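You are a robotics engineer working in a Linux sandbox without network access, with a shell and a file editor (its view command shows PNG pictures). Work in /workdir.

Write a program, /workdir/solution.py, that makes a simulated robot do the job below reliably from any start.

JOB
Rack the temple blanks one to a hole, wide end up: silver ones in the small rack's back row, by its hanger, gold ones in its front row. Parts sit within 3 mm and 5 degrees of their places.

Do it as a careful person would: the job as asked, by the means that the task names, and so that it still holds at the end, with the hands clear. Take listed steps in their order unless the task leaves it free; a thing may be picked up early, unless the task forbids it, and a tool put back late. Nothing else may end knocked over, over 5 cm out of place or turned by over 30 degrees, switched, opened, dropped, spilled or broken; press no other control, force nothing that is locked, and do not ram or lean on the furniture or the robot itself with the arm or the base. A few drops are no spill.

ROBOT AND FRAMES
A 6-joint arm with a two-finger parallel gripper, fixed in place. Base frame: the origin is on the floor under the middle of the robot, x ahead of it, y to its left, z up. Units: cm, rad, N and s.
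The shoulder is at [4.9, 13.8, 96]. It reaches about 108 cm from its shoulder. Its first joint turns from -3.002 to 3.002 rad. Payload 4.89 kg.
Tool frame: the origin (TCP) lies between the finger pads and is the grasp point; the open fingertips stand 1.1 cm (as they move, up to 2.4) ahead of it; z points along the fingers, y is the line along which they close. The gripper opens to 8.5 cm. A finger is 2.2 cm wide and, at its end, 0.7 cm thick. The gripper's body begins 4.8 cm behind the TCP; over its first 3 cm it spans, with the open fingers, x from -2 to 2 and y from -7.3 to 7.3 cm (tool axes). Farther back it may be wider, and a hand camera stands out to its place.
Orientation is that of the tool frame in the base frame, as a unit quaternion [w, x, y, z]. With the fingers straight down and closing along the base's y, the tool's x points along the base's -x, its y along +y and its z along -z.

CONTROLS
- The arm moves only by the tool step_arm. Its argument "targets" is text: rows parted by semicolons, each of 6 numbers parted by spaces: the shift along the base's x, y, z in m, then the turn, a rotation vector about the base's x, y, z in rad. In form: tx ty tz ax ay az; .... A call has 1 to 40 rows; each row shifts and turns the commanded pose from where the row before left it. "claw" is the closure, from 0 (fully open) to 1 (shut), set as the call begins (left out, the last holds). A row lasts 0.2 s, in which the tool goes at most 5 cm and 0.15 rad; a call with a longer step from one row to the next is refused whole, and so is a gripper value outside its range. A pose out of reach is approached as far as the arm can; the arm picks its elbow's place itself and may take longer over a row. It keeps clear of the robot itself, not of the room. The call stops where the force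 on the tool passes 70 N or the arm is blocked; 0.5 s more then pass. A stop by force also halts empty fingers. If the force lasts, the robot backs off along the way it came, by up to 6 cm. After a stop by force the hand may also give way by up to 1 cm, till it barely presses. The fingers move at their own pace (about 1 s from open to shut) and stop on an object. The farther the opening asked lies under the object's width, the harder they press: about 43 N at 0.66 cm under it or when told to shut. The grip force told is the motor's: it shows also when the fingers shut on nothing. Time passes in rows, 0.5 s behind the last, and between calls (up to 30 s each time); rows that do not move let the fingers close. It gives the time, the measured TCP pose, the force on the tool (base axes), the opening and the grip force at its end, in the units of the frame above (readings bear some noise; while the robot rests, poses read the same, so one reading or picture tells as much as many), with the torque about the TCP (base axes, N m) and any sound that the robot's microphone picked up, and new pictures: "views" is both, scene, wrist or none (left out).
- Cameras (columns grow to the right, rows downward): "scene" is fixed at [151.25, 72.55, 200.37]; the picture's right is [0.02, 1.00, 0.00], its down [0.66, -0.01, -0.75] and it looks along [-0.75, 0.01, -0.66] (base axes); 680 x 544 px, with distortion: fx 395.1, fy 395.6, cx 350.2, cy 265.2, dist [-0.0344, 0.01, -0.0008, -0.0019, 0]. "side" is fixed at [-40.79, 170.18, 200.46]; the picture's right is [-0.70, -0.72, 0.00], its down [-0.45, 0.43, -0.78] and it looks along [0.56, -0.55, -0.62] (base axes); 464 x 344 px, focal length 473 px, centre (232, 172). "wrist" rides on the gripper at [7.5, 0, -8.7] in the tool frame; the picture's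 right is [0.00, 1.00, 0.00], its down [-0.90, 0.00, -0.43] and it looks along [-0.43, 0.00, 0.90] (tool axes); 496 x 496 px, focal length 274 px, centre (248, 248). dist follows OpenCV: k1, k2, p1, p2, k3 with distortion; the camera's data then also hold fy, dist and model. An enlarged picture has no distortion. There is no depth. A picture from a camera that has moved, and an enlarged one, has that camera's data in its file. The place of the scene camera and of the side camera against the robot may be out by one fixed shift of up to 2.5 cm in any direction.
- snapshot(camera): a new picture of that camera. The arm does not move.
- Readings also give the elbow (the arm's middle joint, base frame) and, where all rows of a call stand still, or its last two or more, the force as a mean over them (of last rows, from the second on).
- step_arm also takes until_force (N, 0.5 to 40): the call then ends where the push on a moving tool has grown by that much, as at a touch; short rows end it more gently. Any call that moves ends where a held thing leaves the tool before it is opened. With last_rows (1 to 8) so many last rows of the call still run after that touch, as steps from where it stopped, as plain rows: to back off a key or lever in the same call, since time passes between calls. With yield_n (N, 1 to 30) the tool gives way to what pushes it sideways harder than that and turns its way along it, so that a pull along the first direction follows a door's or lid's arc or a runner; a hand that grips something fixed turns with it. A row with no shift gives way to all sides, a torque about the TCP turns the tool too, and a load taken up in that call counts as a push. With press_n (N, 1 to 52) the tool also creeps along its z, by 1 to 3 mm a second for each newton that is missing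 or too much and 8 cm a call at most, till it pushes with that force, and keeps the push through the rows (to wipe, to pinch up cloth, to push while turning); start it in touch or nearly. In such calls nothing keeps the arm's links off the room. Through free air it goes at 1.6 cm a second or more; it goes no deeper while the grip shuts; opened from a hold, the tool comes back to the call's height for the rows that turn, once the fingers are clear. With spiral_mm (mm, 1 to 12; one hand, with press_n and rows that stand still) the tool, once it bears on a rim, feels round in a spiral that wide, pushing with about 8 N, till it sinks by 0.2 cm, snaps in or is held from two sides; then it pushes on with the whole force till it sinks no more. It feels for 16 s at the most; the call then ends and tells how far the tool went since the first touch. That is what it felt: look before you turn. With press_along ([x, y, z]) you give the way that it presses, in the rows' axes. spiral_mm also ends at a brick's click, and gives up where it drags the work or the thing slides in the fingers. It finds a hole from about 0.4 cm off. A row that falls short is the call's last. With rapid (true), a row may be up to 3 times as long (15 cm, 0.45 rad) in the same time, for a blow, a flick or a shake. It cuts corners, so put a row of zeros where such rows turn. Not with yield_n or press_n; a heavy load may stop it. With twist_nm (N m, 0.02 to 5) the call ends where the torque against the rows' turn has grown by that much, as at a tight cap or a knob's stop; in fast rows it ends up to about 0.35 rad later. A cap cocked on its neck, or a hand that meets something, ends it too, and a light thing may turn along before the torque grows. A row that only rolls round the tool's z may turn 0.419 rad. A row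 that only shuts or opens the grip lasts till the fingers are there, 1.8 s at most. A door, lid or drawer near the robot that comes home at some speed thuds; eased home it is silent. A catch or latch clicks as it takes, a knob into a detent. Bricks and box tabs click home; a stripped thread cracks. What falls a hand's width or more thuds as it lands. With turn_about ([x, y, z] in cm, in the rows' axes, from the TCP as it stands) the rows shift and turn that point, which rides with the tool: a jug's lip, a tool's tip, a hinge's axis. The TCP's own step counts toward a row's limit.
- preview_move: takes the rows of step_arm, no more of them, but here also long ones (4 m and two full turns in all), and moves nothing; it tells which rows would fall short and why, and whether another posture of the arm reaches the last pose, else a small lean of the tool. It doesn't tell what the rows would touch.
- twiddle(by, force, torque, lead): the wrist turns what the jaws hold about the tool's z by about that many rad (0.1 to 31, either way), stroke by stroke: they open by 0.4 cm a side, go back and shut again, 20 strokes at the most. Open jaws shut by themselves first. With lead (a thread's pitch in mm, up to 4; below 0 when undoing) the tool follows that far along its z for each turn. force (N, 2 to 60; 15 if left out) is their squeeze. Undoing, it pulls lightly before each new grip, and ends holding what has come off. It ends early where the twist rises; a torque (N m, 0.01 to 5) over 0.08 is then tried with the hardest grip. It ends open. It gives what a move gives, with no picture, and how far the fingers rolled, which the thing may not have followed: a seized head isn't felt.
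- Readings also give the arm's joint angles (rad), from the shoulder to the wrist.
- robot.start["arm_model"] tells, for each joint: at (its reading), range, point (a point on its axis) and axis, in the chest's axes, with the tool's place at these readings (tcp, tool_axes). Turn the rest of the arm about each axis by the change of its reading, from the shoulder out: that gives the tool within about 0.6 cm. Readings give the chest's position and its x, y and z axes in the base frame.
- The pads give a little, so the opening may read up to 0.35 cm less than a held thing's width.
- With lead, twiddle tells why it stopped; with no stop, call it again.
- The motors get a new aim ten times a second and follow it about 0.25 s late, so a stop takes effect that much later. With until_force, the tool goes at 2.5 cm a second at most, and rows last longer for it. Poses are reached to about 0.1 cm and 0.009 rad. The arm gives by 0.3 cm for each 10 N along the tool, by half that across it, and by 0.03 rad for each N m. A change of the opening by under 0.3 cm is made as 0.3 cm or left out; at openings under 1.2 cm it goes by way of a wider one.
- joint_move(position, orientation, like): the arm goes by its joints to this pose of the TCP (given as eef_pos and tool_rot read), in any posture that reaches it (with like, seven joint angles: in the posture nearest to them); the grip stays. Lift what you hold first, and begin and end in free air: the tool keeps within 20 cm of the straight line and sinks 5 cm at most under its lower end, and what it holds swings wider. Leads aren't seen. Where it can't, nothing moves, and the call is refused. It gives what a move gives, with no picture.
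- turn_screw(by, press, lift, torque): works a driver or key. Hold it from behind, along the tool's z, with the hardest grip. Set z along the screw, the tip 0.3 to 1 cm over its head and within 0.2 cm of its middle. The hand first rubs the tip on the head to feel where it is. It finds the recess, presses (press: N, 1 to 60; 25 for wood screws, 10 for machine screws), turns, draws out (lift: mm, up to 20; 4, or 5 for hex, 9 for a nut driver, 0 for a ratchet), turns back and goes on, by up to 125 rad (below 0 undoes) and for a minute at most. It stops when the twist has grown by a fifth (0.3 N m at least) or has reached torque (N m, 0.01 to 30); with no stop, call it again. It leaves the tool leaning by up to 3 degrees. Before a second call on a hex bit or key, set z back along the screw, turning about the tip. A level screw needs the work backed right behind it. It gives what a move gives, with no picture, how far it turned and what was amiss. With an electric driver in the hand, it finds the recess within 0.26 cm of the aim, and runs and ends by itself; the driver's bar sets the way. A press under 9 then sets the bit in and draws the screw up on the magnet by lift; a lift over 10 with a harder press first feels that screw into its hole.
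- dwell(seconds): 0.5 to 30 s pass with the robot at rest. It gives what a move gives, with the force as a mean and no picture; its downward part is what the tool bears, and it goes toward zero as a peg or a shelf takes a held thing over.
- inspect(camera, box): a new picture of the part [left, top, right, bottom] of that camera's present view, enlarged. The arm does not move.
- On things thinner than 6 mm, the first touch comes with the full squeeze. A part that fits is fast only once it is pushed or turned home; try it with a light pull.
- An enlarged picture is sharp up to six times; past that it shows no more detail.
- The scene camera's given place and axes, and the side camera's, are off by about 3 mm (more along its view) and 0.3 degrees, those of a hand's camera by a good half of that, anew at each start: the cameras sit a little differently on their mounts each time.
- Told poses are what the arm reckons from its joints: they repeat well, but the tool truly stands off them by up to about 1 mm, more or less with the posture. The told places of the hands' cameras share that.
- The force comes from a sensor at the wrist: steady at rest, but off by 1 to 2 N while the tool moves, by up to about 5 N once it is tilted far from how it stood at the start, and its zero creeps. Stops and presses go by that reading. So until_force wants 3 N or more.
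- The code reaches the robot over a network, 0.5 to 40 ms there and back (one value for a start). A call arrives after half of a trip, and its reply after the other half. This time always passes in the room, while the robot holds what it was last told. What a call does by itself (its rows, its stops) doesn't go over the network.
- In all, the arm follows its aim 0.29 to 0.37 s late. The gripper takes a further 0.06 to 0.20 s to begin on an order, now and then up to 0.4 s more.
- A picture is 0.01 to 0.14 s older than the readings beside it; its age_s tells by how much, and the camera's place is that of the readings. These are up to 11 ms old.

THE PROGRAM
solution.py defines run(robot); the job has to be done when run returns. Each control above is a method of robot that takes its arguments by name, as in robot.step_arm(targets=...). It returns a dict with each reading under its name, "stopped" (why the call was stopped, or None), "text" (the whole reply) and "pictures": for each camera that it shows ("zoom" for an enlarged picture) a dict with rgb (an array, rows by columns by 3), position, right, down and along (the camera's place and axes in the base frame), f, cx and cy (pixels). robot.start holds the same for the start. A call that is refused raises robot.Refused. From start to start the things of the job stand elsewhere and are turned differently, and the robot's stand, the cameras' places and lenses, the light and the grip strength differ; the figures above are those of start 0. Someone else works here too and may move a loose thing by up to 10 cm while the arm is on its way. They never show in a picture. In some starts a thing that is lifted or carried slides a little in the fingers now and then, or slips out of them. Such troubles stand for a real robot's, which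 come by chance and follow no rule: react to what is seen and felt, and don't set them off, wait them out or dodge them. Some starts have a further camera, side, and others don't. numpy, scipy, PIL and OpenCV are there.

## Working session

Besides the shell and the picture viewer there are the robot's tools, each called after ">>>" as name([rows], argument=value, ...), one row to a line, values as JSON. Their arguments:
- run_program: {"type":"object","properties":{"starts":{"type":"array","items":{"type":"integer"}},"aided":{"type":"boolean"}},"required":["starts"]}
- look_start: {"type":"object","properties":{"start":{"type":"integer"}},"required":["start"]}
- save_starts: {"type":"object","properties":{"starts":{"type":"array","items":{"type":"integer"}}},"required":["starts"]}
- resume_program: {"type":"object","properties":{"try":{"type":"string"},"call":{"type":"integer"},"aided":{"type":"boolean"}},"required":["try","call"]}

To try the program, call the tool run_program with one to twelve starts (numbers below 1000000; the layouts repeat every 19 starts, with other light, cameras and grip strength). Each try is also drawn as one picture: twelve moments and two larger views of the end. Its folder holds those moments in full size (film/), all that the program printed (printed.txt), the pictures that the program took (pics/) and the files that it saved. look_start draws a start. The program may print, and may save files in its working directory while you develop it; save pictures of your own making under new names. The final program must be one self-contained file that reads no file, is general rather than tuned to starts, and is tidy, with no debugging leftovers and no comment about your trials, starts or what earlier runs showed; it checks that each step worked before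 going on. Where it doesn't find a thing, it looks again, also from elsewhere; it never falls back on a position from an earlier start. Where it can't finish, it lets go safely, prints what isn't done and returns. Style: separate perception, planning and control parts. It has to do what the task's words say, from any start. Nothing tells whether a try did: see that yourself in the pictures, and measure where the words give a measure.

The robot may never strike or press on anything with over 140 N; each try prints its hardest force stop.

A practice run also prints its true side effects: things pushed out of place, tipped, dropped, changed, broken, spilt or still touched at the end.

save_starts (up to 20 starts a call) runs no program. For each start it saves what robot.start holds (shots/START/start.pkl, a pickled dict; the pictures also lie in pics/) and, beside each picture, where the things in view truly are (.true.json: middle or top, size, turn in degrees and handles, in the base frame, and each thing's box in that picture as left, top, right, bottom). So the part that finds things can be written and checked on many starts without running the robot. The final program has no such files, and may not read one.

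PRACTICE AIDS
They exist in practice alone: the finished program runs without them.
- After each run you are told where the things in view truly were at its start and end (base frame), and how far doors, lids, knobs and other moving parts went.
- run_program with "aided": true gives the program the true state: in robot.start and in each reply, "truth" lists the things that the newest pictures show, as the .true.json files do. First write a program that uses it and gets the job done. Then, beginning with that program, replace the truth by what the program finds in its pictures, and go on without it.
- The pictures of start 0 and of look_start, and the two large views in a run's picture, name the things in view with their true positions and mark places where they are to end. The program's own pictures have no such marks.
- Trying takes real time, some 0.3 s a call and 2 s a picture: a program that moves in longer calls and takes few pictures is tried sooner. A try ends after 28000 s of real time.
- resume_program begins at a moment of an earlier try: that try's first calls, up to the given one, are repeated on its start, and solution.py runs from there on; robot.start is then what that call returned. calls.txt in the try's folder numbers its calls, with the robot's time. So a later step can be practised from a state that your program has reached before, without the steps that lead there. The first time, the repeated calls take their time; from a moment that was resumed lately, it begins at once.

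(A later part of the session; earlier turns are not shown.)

```bash
cd /workdir && wc -l src/*.py && cat src/a_head.py src/b_see.py
```

```text
  142 src/a_head.py
  137 src/b_see.py
  299 src/c_see.py
   51 src/d_see.py
  471 src/e_plan.py
   98 src/f_ctl.py
  462 src/g_job.py
   68 src/z_dev.py
 1728 total
"""Rack the temple blanks, wide end up: silver in the back row, gold in the front row.

Lengths are in cm and angles in rad. The parts: geometry, perception, planning, control, the job.
"""
import itertools
from collections import Counter
from dataclasses import dataclass

import cv2
import numpy as np
from scipy.ndimage import gaussian_filter1d, maximum_filter
from scipy.optimize import least_squares
from scipy.spatial.transform import Rotation

# ======================================================================================
# Geometry: the sizes of the things, and poses
# ======================================================================================

UP = np.array([0.0, 0.0, 1.0])
BENCH_GUESS = 76.0              # only to aim the first look; the height is then measured

# The hand, in the tool frame.
FULL_OPENING = 8.5
TIPS_OPEN, TIPS_SHUT = 1.1, 2.39
PAD_HALF_WIDTH = 1.1
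CAMERA_PLACE = np.array([7.5, 0.0, -8.8])
CAMERA_AXES = np.array([[0.0, 1.0, 0.0], [-0.903, 0.0, -0.43], [-0.43, 0.0, 0.903]]).T

# A blank, along its axis from its middle towards the wide end.
HALF_LENGTH, NECK = 5.2, 3.3
SHAFT_WIDTH, HEAD_WIDTH, THICKNESS = 0.45, 0.8, 0.3

# A board: x along its two ribs, y towards the side on which the wide ends lie, origin on the bench.
BOARD_HALF = np.array([11.5, 6.2])
BASE_HEIGHT, RIB_HEIGHT = 0.8, 1.95
RIBS, RIB_HALF_WIDTH = (-3.7, 2.8), 0.4
ON_RIBS = RIB_HEIGHT + THICKNESS / 2
BETWEEN_RIBS = -0.7             # the point of a blank on a board that lies midway between the ribs

# The rack: x along the rows, y towards the hanger, origin amid the holes of the top plate.
PLATE_HEIGHT, HOLE_DEPTH, HOLE_RADIUS = 7.0, 5.0, 0.47
HOLES = np.array([[[1.6 * (k - 3) + (0.4 if row % 2 else -0.4), 1.386 * (row - 2), 0.0]
                   for k in range(7)] for row in range(5)])
STANDING = 2 * HALF_LENGTH - HOLE_DEPTH     # the height of a racked blank's top over the plate
ROW_OF = {"silver": 4, "gold": 0}
HANGER = np.array([[0, 5.25, -5], [0, 5.25, 21.2], [0, 4.6, 22.6], [0, 3.05, 23.15],
                   [0, 1.5, 22.6], [0, 0.85, 20.3]])
BRACES = np.array([[-7, 4.2, 0], [-6.8, 5.25, 1.5], [0, 5.25, 7.1], [6.8, 5.25, 1.5], [7, 4.2, 0]])


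def unit(v):
    return v / np.linalg.norm(v, axis=-1, keepdims=True)


def level(v):
    return unit(v * np.array([1.0, 1.0, 0.0]))


def heading(angle):
    return np.array([np.cos(angle), np.sin(angle), 0.0])


def azimuth(v):
    return np.arctan2(v[1], v[0])


def turn(vector):
    return Rotation.from_rotvec(vector).as_matrix()


def turn_between(start, end):
    return Rotation.from_matrix(end @ start.T).as_rotvec()


def axes_from(x, z):
    return np.stack([x, np.cross(z, x), z], axis=1)


@dataclass(frozen=True, eq=False)
class Pose:
    p: np.ndarray
    R: np.ndarray

    def __matmul__(self, other):
        return Pose(self.p + self.R @ other.p, self.R @ other.R)

    def inverse(self):
        return Pose(-self.R.T @ self.p, self.R.T)

    def outer(self, points):
        return np.asarray(points, float) @ self.R.T + self.p

    def inner(self, points):
        return (np.asarray(points, float) - self.p) @ self.R

    def moved(self, shift):
        return Pose(self.p + shift, self.R)


def flat_pose(p, yaw, pitch=0.0):
    return Pose(np.array(p, float), turn(UP * yaw) @ turn([0.0, -pitch, 0.0]))


def corners(pose, half_x, half_y):
    return pose.outer([[x, y, 0] for x in (-half_x, half_x) for y in (-half_y, half_y)])


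def along(pose, s):
    """Points on the x axis of a pose."""
    return pose.outer(np.multiply.outer(s, [1.0, 0.0, 0.0]))


def axis_points(pose):
    return along(pose, np.linspace(-HALF_LENGTH, HALF_LENGTH, 35))


def within(points, pose, half_x, half_y, top=np.inf):
    """Which points lie in a rectangle about a pose, and under `top`."""
    x, y, z = np.moveaxis(pose.inner(points), -1, 0)
    return (np.abs(x) < half_x) & (np.abs(y) < half_y) & (z < top)


def leaning(upright, tip, top):
    """A blank whose ends stand off from those of an upright one, each by (edgewise, flatwise)."""
    tip, top = np.array([-HALF_LENGTH, *tip]), np.array([HALF_LENGTH, *top])
    axis = unit(top - tip)
    return upright @ Pose((tip + top) / 2, axes_from(axis, unit(np.cross(axis, [0, 1, 0]))))


def centred(grip):
    """The pads press a blank into the plane midway between them."""
    axis = unit(grip.R[:, 0] * [1, 0, 1])
    return Pose(grip.p * [1, 0, 1], axes_from(axis, unit(np.cross(axis, [0, np.sign(grip.R[1, 1]), 0]))))


@dataclass(frozen=True, eq=False)
class Blank:
    """Its pose has x towards the wide end and z through the flat of it."""
    pose: Pose
    colour: str


# ======================================================================================
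# Perception
# ======================================================================================

OPPONENTS = np.array([[0.2, 0.2, 0.2], [0.6, 0.0, -0.6], [-0.9, 1.8, -0.9]]) / 255


class View:
    """A picture with its camera; `offset` corrects the camera's place, in its own axes."""

    def __init__(self, picture, offset=(0.0, 0.0, 0.0)):
        self.rgb = np.asarray(picture["rgb"], np.float32)
        axes = np.stack([np.asarray(picture[k], float) for k in ("right", "down", "along")], 1)
        self.camera = Pose(np.asarray(picture["position"], float) + axes @ offset, axes)
        self.focal = np.array([picture["f"], picture.get("fy", picture["f"])])
        self.centre = np.array([picture["cx"], picture["cy"]])
        self.dist = picture.get("dist")
        self.size = np.array(self.rgb.shape[1::-1])

    def slopes(self, points):
        q = self.camera.inner(points)
        return q[..., :2] / np.maximum(q[..., 2:], 1e-3)

    def project(self, points):
        xy = self.slopes(points)
        if self.dist is not None:
            r2 = np.minimum((xy ** 2).sum(-1, keepdims=True), 2.0)
            xy = xy * (1 + self.dist[0] * r2 + self.dist[1] * r2 ** 2)
        return xy * self.focal + self.centre

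    def shows(self, points):
        uv = self.project(points)
        return ((uv > 2) & (uv < self.size - 2)).all(-1)

    def pixels(self, uv):
        uv = np.clip(uv - 0.5, -10, 10000).astype(np.float32)
        return cv2.remap(self.rgb, uv[..., 0], uv[..., 1], cv2.INTER_CUBIC,
                         borderMode=cv2.BORDER_REPLICATE).clip(0, 255)

    def colours(self, points):
        return self.pixels(self.project(points))

    def at_height(self, point, z):
        """The point of the same line of sight that has the height z."""
        sight = point - self.camera.p
        return self.camera.p + sight * (z - self.camera.p[2]) / sight[2]


def plane_grid(pose, half_x, half_y, per_cm):
    xs, ys = (np.arange(-round(h * per_cm), round(h * per_cm) + 1) / per_cm for h in (half_x, half_y))
    x, y = np.meshgrid(xs, ys)
    return pose.outer(np.dstack([x, y, np.zeros_like(x)]))


def hues(rgb):
    """Yellowness and greenness, both as ratios."""
    r, g, b = np.moveaxis(np.log(rgb + 12.0), -1, 0)
    return 0.8 * (r - b), 1.6 * g - 0.8 * (r + b)


def is_blue(rgb):
    r, g, b = np.moveaxis(rgb + 8.0, -1, 0)
    return (b > 1.35 * r) & (b > 1.2 * g)


def edge_profiles(view, points, outward, reach, step=0.02):
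    """Edge strength across an outline, at shifts of up to `reach` from each of its points."""
    shifts = np.arange(-reach - 3 * step, reach + 3.5 * step, step)
    across = view.colours(points[:, None] + shifts[:, None] * outward[:, None]) @ OPPONENTS.T
    slope = gaussian_filter1d(across, 1.5, axis=1, order=1)[:, 3:-3]
    return shifts[3:-3], np.linalg.norm(slope, axis=-1)


def nearest_edges(view, points, outward, reach):
    """The shift of each outline point to its edge, and a weight for it."""
    shifts, strength = edge_profiles(view, points, outward, reach)
    best = strength[:, 1:-1].argmax(1) + 1
    before, peak, after = (strength[np.arange(len(best)), best + k] for k in (-1, 0, 1))
    is_peak = (peak >= before) & (peak >= after) & view.shows(points)
    fraction = np.clip(0.5 * (after - before) / (2 * peak - before - after + 1e-9), -1, 1)
    weight = is_peak * np.minimum(peak / (0.5 * np.median(peak) + 1e-6), 1.0)
    return shifts[best] + fraction * (shifts[1] - shifts[0]), weight


def softened(errors):
    """Errors whose squares grow only linearly beyond 1, so that outliers count for little."""
    return errors * np.sqrt(2 / (1 + np.hypot(1, errors)))


def fit_outline(views, outline, start, spread, reaches):
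    """Fit the parameters of `outline` (giving points and outward directions) to the views.

    Gives the parameters and, for each view and point, whether an edge lies on the outline there.
    """
    start, x = np.array(start, float), np.array(start, float)
    for reach in reaches:
        points, outward = outline(x)
        matches = []
        for view in views:
            shift, weight = nearest_edges(view, points, outward, reach)
            matches.append((view, points + shift[:, None] * outward, weight))
        tangent = np.cross(outward, unit(points - views[0].camera.p))

        def errors(params):
            moved = outline(params)[0]
            parts = [(params - start) / spread]
            for view, edge, weight in matches:
                normal = unit(np.cross(tangent, edge - view.camera.p))
                parts.append(softened(weight * ((moved - edge) * normal).sum(1) / 0.03))
            return np.concatenate(parts)

        result = least_squares(errors, x, x_scale=spread, max_nfev=15)
        x = result.x
    close = np.abs(result.fun[len(x):]).reshape(len(views), -1) < softened(2.0)
    return x, close & (np.array([weight for _, _, weight in matches]) > 0.3)


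def camera_offset(view, tool, width):
    """How far the hand's camera sits from its told place, by the edges of the open pads."""
    points, outward = [], []
    for side in (-1, 1):
        y = side * width / 2
        for t in np.linspace(0, 1, 12):
            points += [[-PAD_HALF_WIDTH, y, 0.5 - 2.2 * t], [1.2 * t - 0.6, y, TIPS_OPEN],
                       [PAD_HALF_WIDTH, y + side * 0.13, 0.4 - 2.8 * t]]
            outward += [[-1, 0, 0], [0, 0, 1], [0, -side, 0]]
    points, outward = tool.outer(points), np.array(outward) @ tool.R.T
    trials = np.array(list(itertools.product(np.arange(-0.6, 0.61, 0.06), repeat=3)))
    seen = points - (trials @ view.camera.R.T)[:, None]
    lit, dark = (np.log(view.colours(seen + k * outward) + 12.0).mean(-1) for k in (0.07, -0.07))
    contrast = (lit - dark).reshape(len(trials), -1, 3)
    score = np.minimum(np.abs(contrast[..., :2]), 0.4).sum((1, 2)) - np.maximum(contrast[..., 2], -0.4).sum(1)
    offset, on_edge = fit_outline([view], lambda x: (points - view.camera.R @ x, outward),
                                  trials[score.argmax()], np.full(3, 0.3), (0.14, 0.1))
    return offset if on_edge.mean() > 0.7 else None
```

```bash
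cd /workdir && cat src/c_see.py src/d_see.py
```

```text
def clear_of_fingers(view, points):
    """Whether the hand's camera shows the points, and beyond the wedge that the fingers hide."""
    right, down = np.moveaxis(view.slopes(points), -1, 0)
    return view.shows(points) & (down < 0.07 + np.maximum(np.abs(right) - 0.15, 0))


def spot_boards(view, bench):
    """Rough middles of the blue boards within the arm's reach, from a fixed camera."""
    grid = plane_grid(flat_pose([55, 0, bench + 1], 0), 55, 110, 2)
    reach = np.linalg.norm(grid[..., :2], axis=-1)
    blue = is_blue(view.colours(grid)) & view.shows(grid) & (reach > 40) & (reach < 110)
    density = cv2.GaussianBlur(blue.astype(np.float32), (0, 0), 8)
    spots = []
    while len(spots) < 2 and density.max() > 0.25:
        spots.append(grid.reshape(-1, 3)[density.argmax()])
        density[np.linalg.norm(grid - spots[-1], axis=-1) < 22] = 0
    return spots


def find_boards(view, centre, bench):
    """Poses of the boards that the hand's camera shows whole, but for a half turn."""
    per_cm = 8
    grid = plane_grid(flat_pose([*centre[:2], bench + BASE_HEIGHT / 2], 0), 30, 30, per_cm)
    blue = (is_blue(view.colours(grid)) & view.shows(grid)).astype(np.uint8)
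    blue = cv2.morphologyEx(blue, cv2.MORPH_OPEN, np.ones((5, 5), np.uint8))
    blue = cv2.morphologyEx(blue, cv2.MORPH_CLOSE, np.ones((13, 13), np.uint8))
    boards = []
    for contour in cv2.findContours(blue, cv2.RETR_EXTERNAL, cv2.CHAIN_APPROX_SIMPLE)[0]:
        (u, v), (w, h), degrees = cv2.minAreaRect(contour)
        half = np.array([max(w, h), min(w, h)]) / (2 * per_cm)
        if (np.abs(half - BOARD_HALF) < 0.9).all() and cv2.contourArea(contour) > 0.7 * w * h:
            middle = grid[0, 0] + [u / per_cm, v / per_cm, -BASE_HEIGHT / 2]
            boards.append(flat_pose(middle, np.radians(degrees + (90 if h > w else 0))))
    return boards


def blank_outline():
    """Points on the rim of a blank's upper face, and their outward directions."""
    rim = [(s, side * SHAFT_WIDTH * 0.48, 0, side) for s in np.linspace(-4.8, 3, 14) for side in (-1, 1)]
    rim += [(s, side * HEAD_WIDTH * 0.49, 0, side) for s in np.linspace(3.9, 4.95, 4) for side in (-1, 1)]
    rim += [(-HALF_LENGTH, t, -1, 0) for t in np.linspace(-0.06, 0.06, 4)]
    rim += [(HALF_LENGTH, t, 1, 0) for t in np.linspace(-0.2, 0.2, 4)]
    rim = np.array(rim)
    return (np.column_stack([rim[:, :2], np.full(len(rim), 0.4 * THICKNESS)]),
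            np.column_stack([rim[:, 2:], np.zeros(len(rim))]))


RIM, RIM_OUTWARD = blank_outline()
ENDS_SEEN_AHEAD = (0.1, 0.02)   # how far up a held blank's axis its rounded ends appear to be


def lustres(view, points):
    """How much points look like any metal, like gold and like silver; a step of 1 is a clear one."""
    r, g, b = np.moveaxis(np.log(view.colours(points) + 12.0), -1, 0)
    metal, yellow = 3 * r - 2 * g, np.maximum(r - b, 0)
    return np.stack([metal, yellow, metal - 2 * yellow], -1) / 0.4


def flanks(image, rows):
    """By how much each row of an image exceeds those on its two sides, from -1 to 1."""
    return np.tanh([image - np.roll(image, rows, 0), image - np.roll(image, -rows, 0)])


def thin_lines(view, area, half):
    """Middles and directions of shiny lines as wide as a shaft, the most distinct first."""
    per_cm = 10
    grid = plane_grid(area, half, half, per_cm)
    image, mask = lustres(view, grid), clear_of_fingers(view, grid).astype(np.float32)
    rows, columns = mask.shape
    side = int(np.hypot(rows, columns)) + 1
    best, best_angle = np.zeros_like(mask), np.zeros_like(mask)
    for degrees in range(0, 180, 3):
        matrix = cv2.getRotationMatrix2D((columns / 2, rows / 2), degrees, 1.0)
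        matrix[:, 2] += ((side - columns) / 2, (side - rows) / 2)
        turned = cv2.blur(cv2.warpAffine(image, matrix, (side, side), borderMode=cv2.BORDER_REPLICATE), (7, 3))
        ridge = np.maximum(flanks(turned, 5).min(0), 0) * cv2.warpAffine(mask, matrix, (side, side))[..., None]
        score = cv2.warpAffine(cv2.blur(ridge, (10 * per_cm, 3)).max(-1), matrix, (columns, rows),
                               flags=cv2.WARP_INVERSE_MAP | cv2.INTER_LINEAR)
        best_angle[score > best] = np.radians(degrees)
        best = np.maximum(best, score)
    peaks = np.argwhere((best == maximum_filter(best, 7)) & (best > 0.22))
    peaks = sorted(map(tuple, peaks), key=lambda peak: -best[peak])
    return [Pose(grid[peak], area.R @ turn(UP * best_angle[peak])) for peak in peaks]


def centre_line(view, line, aside):
    """The line, shifted and turned onto the middle of a shaft, and the lustre that shows that best."""
    per_cm, trials = 20, []
    for angle in np.radians(np.arange(-3, 3.1, 0.5)):
        pose = Pose(line.p, line.R @ turn(UP * angle))
        grid = plane_grid(pose, 4.5, 1.4, per_cm)
        score = np.maximum(flanks(cv2.blur(lustres(view, grid), (7, 3)), 10).min(0), 0).mean(1)
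        score = gaussian_filter1d(score, 2.0, axis=0) * (np.abs(pose.inner(grid[:, :1])[..., 1]) <= aside)
        row, kind = np.unravel_index(score.argmax(), score.shape)
        trials.append((score.max(), Pose(grid[row].mean(0), pose.R), kind))
    return max(trials, key=lambda trial: trial[0])[1:]


def trace_blank(view, line, aside, length_spread):
    """Where the tip and the wide end of a blank along a line appear; None if it isn't one."""
    line, kind = centre_line(view, line, aside)
    per_cm, middle = 20, 16
    grid = plane_grid(line, 10, middle / per_cm, per_cm)
    strip = cv2.blur(lustres(view, grid)[..., kind], (3, 3))
    sides = flanks(strip, 11)[:, middle] * view.shows(grid[middle])
    run = np.cumsum(sides.mean(0) - 0.3) / per_cm
    s = np.linspace(-10, 10, len(run))
    length, shift = s - s[:, None], (s + s[:, None]) / 2
    score = run - run[:, None] - ((length - 2 * HALF_LENGTH - 0.3) / length_spread) ** 2 - 0.05 * np.abs(shift)
    first, last = np.unravel_index(score.argmax(), score.shape)
    if not 7.5 < length[first, last] < 12.5 or np.mean(sides.min(0)[first:last] > 0.35) < 0.45:
        return None
    half_level = np.maximum((strip[middle] + strip[[1, -2]].min(0)) / 2, strip[middle] - 1.5)
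    filled = np.clip(2 * (strip - half_level) + 0.5, 0, 1)
    width = np.minimum(filled[middle - 11:middle].sum(0), filled[middle + 1:middle + 12].sum(0))
    ends = grid[middle, [first + 4, last - 3]]
    return ends if np.median(width[first + 6:first + 28]) < np.median(width[last - 28:last - 6]) else ends[::-1]


def between_ends(tip, top):
    axis = unit(top - tip)
    return flat_pose((tip + top) / 2, azimuth(axis), np.arcsin(axis[2]))


def as_long_as_a_blank(view, ends):
    """The pose on the lines of sight to two points, parallel to them, that has a blank's length."""
    sights = ends - view.camera.p
    return between_ends(*view.camera.p + sights * 2 * HALF_LENGTH / np.linalg.norm(ends[1] - ends[0]))


def fit_blank(views, pose, height_spread, pitch_spread=1e-3):
    """A lying blank's pose, fitted to its edges."""
    def outline(x):
        guess = flat_pose(x[:3], x[3], x[4])
        return guess.outer(RIM), RIM_OUTWARD @ guess.R.T

    start = [*pose.p, azimuth(pose.R[:, 0]), np.arcsin(pose.R[2, 0])]
    x, _ = fit_outline(views, outline, start, np.array([1, 1, height_spread, 0.1, pitch_spread]), (0.2, 0.16, 0.14))
    return flat_pose(x[:3], x[3], x[4])


def shaft_contrast(view, poses):
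    """How well the shaft of a blank at each of these poses stands out from its sides."""
    strips = [[s, t, 0] for t in (-0.55, -0.12, 0.12, 0.55) for s in np.linspace(-4.6, 4.6, 40)]
    left, *inner, right = np.moveaxis(lustres(view, np.array([p.outer(strips) for p in poses])).reshape(-1, 4, 40, 3), 1, 0)
    return np.maximum(np.tanh(np.minimum(inner[0] - left, inner[1] - right)), 0).mean(1).max(-1)


def refind_blank(views, pose, aside, height_spread, pitch_spread=1e-3):
    """A lying blank's pose, near the line of the given one, or None if the last view shows none there."""
    ends = trace_blank(views[-1], pose, aside, 0.5)
    return None if ends is None else fit_blank(views, between_ends(*ends), height_spread, pitch_spread)


def fit_in_depth(first, second, pose, heights):
    """The true pose of a blank that the first view shows at `pose`, by a second view; or None."""
    tips, tops = (np.array([first.at_height(end, z) for z in heights]) for end in along(pose, [-HALF_LENGTH, HALF_LENGTH]))
    excess = np.abs(np.linalg.norm(tips[:, None] - tops, axis=-1) - 2 * HALF_LENGTH)
    trials = [between_ends(tips[i], tops[j]) for i, j in np.argwhere(excess < 1.0)]
    if not trials:
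        return None
    score = shaft_contrast(second, trials) - 0.15 * excess[excess < 1.0]
    return refind_blank([first, second], trials[score.argmax()], 0.15, 0.5, 0.1)


def face_colours(view, pose):
    face = [[[s, t, THICKNESS / 3] for s in np.linspace(-4.6, 4.8, 40)] for t in (-0.1, 0, 0.1)]
    return view.colours(pose.outer(face)).reshape(-1, 3)


def metal_of(view, pose):
    """'gold' or 'silver' by a lying blank's colour; None for any other. A glare can hide the gold."""
    rgb = face_colours(view, pose)
    yellow, green = hues(rgb)
    if np.percentile(yellow, 70) > 0.33:
        yellowest = yellow >= np.percentile(yellow, 70)
        return "gold" if 0.1 < np.median(green[yellowest] / yellow[yellowest]) < 1.5 else None
    greener = np.median(green - np.maximum(yellow, 0) / 2)
    return "silver" if np.median(yellow) > -0.2 and greener < 0.06 and np.median(rgb) > 85 else None


def held_metal(view, pose):
    """The colour of a blank held upright, where no glare hides it."""
    return "gold" if np.percentile(hues(face_colours(view, pose))[0], 70) > 0.5 else "silver"


def find_blanks(view, area, half):
    """The blanks that lie in a square area, each taken to be level and as high as its length tells."""
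    blanks = []
    for line in thin_lines(view, area, half)[:70]:
        ends = None if seen_along(view, blanks, line) else trace_blank(view, line, 0.2, 3.5)
        if ends is None or not clear_of_fingers(view, ends + 0.3 * unit(ends - ends[::-1])).all():
            continue
        pose = as_long_as_a_blank(view, ends)
        colour = metal_of(view, pose)
        if colour and not seen_along(view, blanks, pose):
            blanks.append(Blank(pose, colour))
    return blanks


def seen_along(view, blanks, line):
    """Whether the view shows a line on one of the blanks."""
    points = along(line, [-2.0, 2.0])
    return any(within(np.array([view.at_height(p, blank.pose.p[2]) for p in points]), blank.pose, 10, 0.35).all()
               for blank in blanks)


def crossed(blank, blanks):
    """Whether another of the blanks touches or crosses this one, seen from above."""
    return any(within(axis_points(other.pose), blank.pose, HALF_LENGTH + 0.3, 0.8).any()
               for other in blanks if other is not blank)


def on_axis(pose, line):
    s, t, _ = pose.inner(line.p)
    return abs(s) < 7 and abs(t) < 0.6 and abs(pose.R[:, 0] @ line.R[:, 0]) > 0.97


def hole_map(view, plane, half_x, half_y, per_cm):
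    """How much each point of a plane looks like the middle of a hole in a dark plate."""
    grid = plane_grid(plane, half_x, half_y, per_cm)
    rgb = view.colours(grid)
    plate = cv2.medianBlur(rgb.astype(np.uint8), 2 * int(1.1 * per_cm) + 1).astype(np.float32)
    ratio = np.log((cv2.GaussianBlur(rgb, (0, 0), 0.7) + 8) / (plate + 8))
    unlike = np.minimum(np.linalg.norm(ratio, axis=2) / 0.35, 1)
    radius = np.hypot(*np.mgrid[-per_cm:per_cm + 1, -per_cm:per_cm + 1]) / per_cm
    inner, middle, outer = (np.clip((HOLE_RADIUS + k - radius) * per_cm + 0.5, 0, 1) for k in (-0.2, 0, 0.2))
    kernel = (middle - inner) / (middle - inner).sum() - (outer - middle) / (outer - middle).sum()
    return grid, cv2.filter2D(unlike, -1, kernel.astype(np.float32)) * view.shows(grid)


def match_holes(view, guess, reach, yaws, per_cm):
    """The rack's pose, within `reach` of the guess, at which most holes are seen."""
    grid, response = hole_map(view, guess, reach + 7, reach + 7, per_cm)
    response = cv2.blur(np.maximum(response, 0), (3, 3))
    margin, n = 7 * per_cm, len(response) - 14 * per_cm
    places = grid[margin:margin + n, margin:margin + n]
    preference = 1 + 0.03 * (np.linalg.norm(places - guess.p, axis=-1) < 0.6)
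    best_score, best_pose = 0.0, guess
    for yaw in yaws:
        corners = np.round(HOLES.reshape(-1, 3) @ turn(UP * yaw).T * per_cm).astype(int) + margin
        score = sum(response[v:v + n, u:u + n] for u, v, _ in corners) * preference
        if score.max() > best_score:
            best_score, best_pose = score.max(), Pose(places.reshape(-1, 3)[score.argmax()], guess.R @ turn(UP * yaw))
    return best_pose


def fit_rack(view, rack):
    """The rack's pose fitted to the holes of its top plate, or None if too few are seen."""
    per_cm, window = 25, 9
    for _ in range(3):
        grid, response = hole_map(view, rack, 7, 5, per_cm)
        holes, seen = [], []
        for hole in HOLES.reshape(-1, 3):
            u, v = np.round((hole[:2] + (7, 5)) * per_cm).astype(int) - window
            patch = response[v:v + 2 * window + 1, u:u + 2 * window + 1]
            j, k = np.unravel_index(patch.argmax(), patch.shape)
            if 0 < j < 2 * window and 0 < k < 2 * window and patch[j, k] > 0.25:
                fraction = [0.5 * (c - a) / (2 * b - a - c + 1e-9)
                            for a, b, c in (patch[j, k - 1:k + 2], patch[j - 1:j + 2, k])]
                holes.append(hole)
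                seen.append(grid[v + j, u + k] + rack.R[:, :2] @ fraction / per_cm)
        if len(holes) < 12:
            return None
        slopes, distance = view.slopes(np.array(seen)), np.linalg.norm(rack.p - view.camera.p)

        def errors(x):
            return (view.slopes(flat_pose(x[:3], x[3]).outer(holes)) - slopes).ravel() * distance / 0.02

        result = least_squares(errors, [*rack.p, azimuth(rack.R[:, 0])], loss="cauchy")
        rack = flat_pose(result.x[:3], result.x[3])
    return rack if (np.hypot(*result.fun.reshape(-1, 2).T) < 3).sum() >= 12 else None


def hanger_contrast(view, rack):
    """How much darker than their sides the braces and the rod are, for this pose of the rack."""
    contrast = []
    for start, end in (BRACES[1:3], BRACES[2:4], (BRACES[2], BRACES[2] + 8 * UP)):
        points = rack.outer(np.linspace(start, end, 12))
        aside = 0.8 * unit(np.cross(points[-1] - points[0], points - view.camera.p))
        left, middle, right = np.log(view.colours(np.array([points - aside, points, points + aside])) + 8).mean(-1)
        contrast.append(np.clip(np.minimum(left, right) - middle, 0, 0.5) * view.shows(points))
    return np.mean(contrast)


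def find_rack(view, centre, bench, reach):
    """The rack, turned any way, within `reach` of a point; its hanger tells back from front."""
    guess = flat_pose([*centre[:2], bench + PLATE_HEIGHT], 0)
    rough = match_holes(view, guess, reach, np.radians(np.arange(0, 360, 3)), 8)
    other = match_holes(view, Pose(rough.p, rough.R @ turn(UP * np.pi)), 2, [0.0], 8)
    rough = max((rough, other), key=lambda rack: hanger_contrast(view, rack))
    return fit_rack(view, rough) if hanger_contrast(view, rough) > 0.15 else None


def refind_rack(view, rack):
    """The rack at or near the place where it last stood."""
    return fit_rack(view, match_holes(view, rack, 12, np.radians([0, -2, 2, -4, 4]), 10))


def jumps_along(view, pose, s, calm):
    """How abruptly the colour changes along a blank, on the strip that is calmest over the `calm` part."""
    strips = view.colours(pose.outer([[[x, t, 0.0] for x in s] for t in np.linspace(-0.2, 0.2, 9)]))
    shade = gaussian_filter1d(np.log(cv2.blur(strips, (1, 3))[1:-1] + 40), 2.5, axis=1)
    jumps = np.pad(np.linalg.norm(shade[:, 12:] - shade[:, :-12], axis=2), ((0, 0), (6, 6)))
    return jumps[(jumps[:, calm] ** 2).sum(1).argmin()]


def first_peak(values, least):
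    """The index of the first peak over `least`; the last index if there is none."""
    peaks = np.flatnonzero((values[:-1] > least) & (values[:-1] >= values[1:]))
    return peaks[0] if len(peaks) else len(values) - 1


def held_ends(view, pose):
    """Where along a held blank's expected axis its tip and its wide end appear."""
    s = np.arange(6.5, -7.0, -0.02)
    shaft = s < NECK - 0.8
    jumps = jumps_along(view, pose, s, shaft & (s > -4.4))
    return s[first_peak(jumps * shaft, 0.15)], s[np.argmax(jumps * (s > NECK + 0.9))]


def fit_held(view, tool, grip):
    """The pose in the tool frame of a blank held by its wide end, which may have slid and turned."""
    pose = tool @ grip
    tip, top = along(pose, np.subtract(held_ends(view, pose), ENDS_SEEN_AHEAD))
    sight = unit(tip - view.camera.p)
    nearest = view.camera.p + sight * ((top - view.camera.p) @ sight)
    tip = nearest + sight * np.sqrt(max(4 * HALF_LENGTH ** 2 - np.sum((top - nearest) ** 2), 0))
    axis = unit(top - tip)
    return centred(tool.inverse() @ Pose((top + tip) / 2, axes_from(axis, unit(np.cross(axis, pose.R[:, 1])))))


def find_top(view, axes, tops):
    """Of several points, the one at which the view shows the top of a standing blank; or None.

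    It is seen from above and in front of its flat, as an even face under a glinting edge.
    """
    def shade(lengths, sides, depth):
        offsets = [[s, t, depth] for s in lengths for t in sides]
        return np.log(view.colours(tops[:, None] + offsets @ axes.T) + 20)

    across, down, face = (-0.22, 0, 0.22), np.linspace(-1.2, -0.3, 5), THICKNESS / 2
    edge = np.maximum(shade([0], across, 0.0), shade([0], across, 0.1))
    glint = np.clip(edge - shade([-0.35], across, face), 0, 0.5)[..., 0]
    sides = [np.linalg.norm(shade(down, [0.28 * k], face) - shade(down, [0.52 * k], face), axis=-1) for k in (-1, 1)]
    uneven = np.ptp(shade(down, (-0.28, 0.28), face)[..., 0], axis=1)
    score = (glint.min(1) + glint.mean(1)) / 2 + 2 * np.minimum(sides, 0.3).mean((0, 2)) - np.minimum(uneven, 0.6)
    return tops[score.argmax()], score.max()
```

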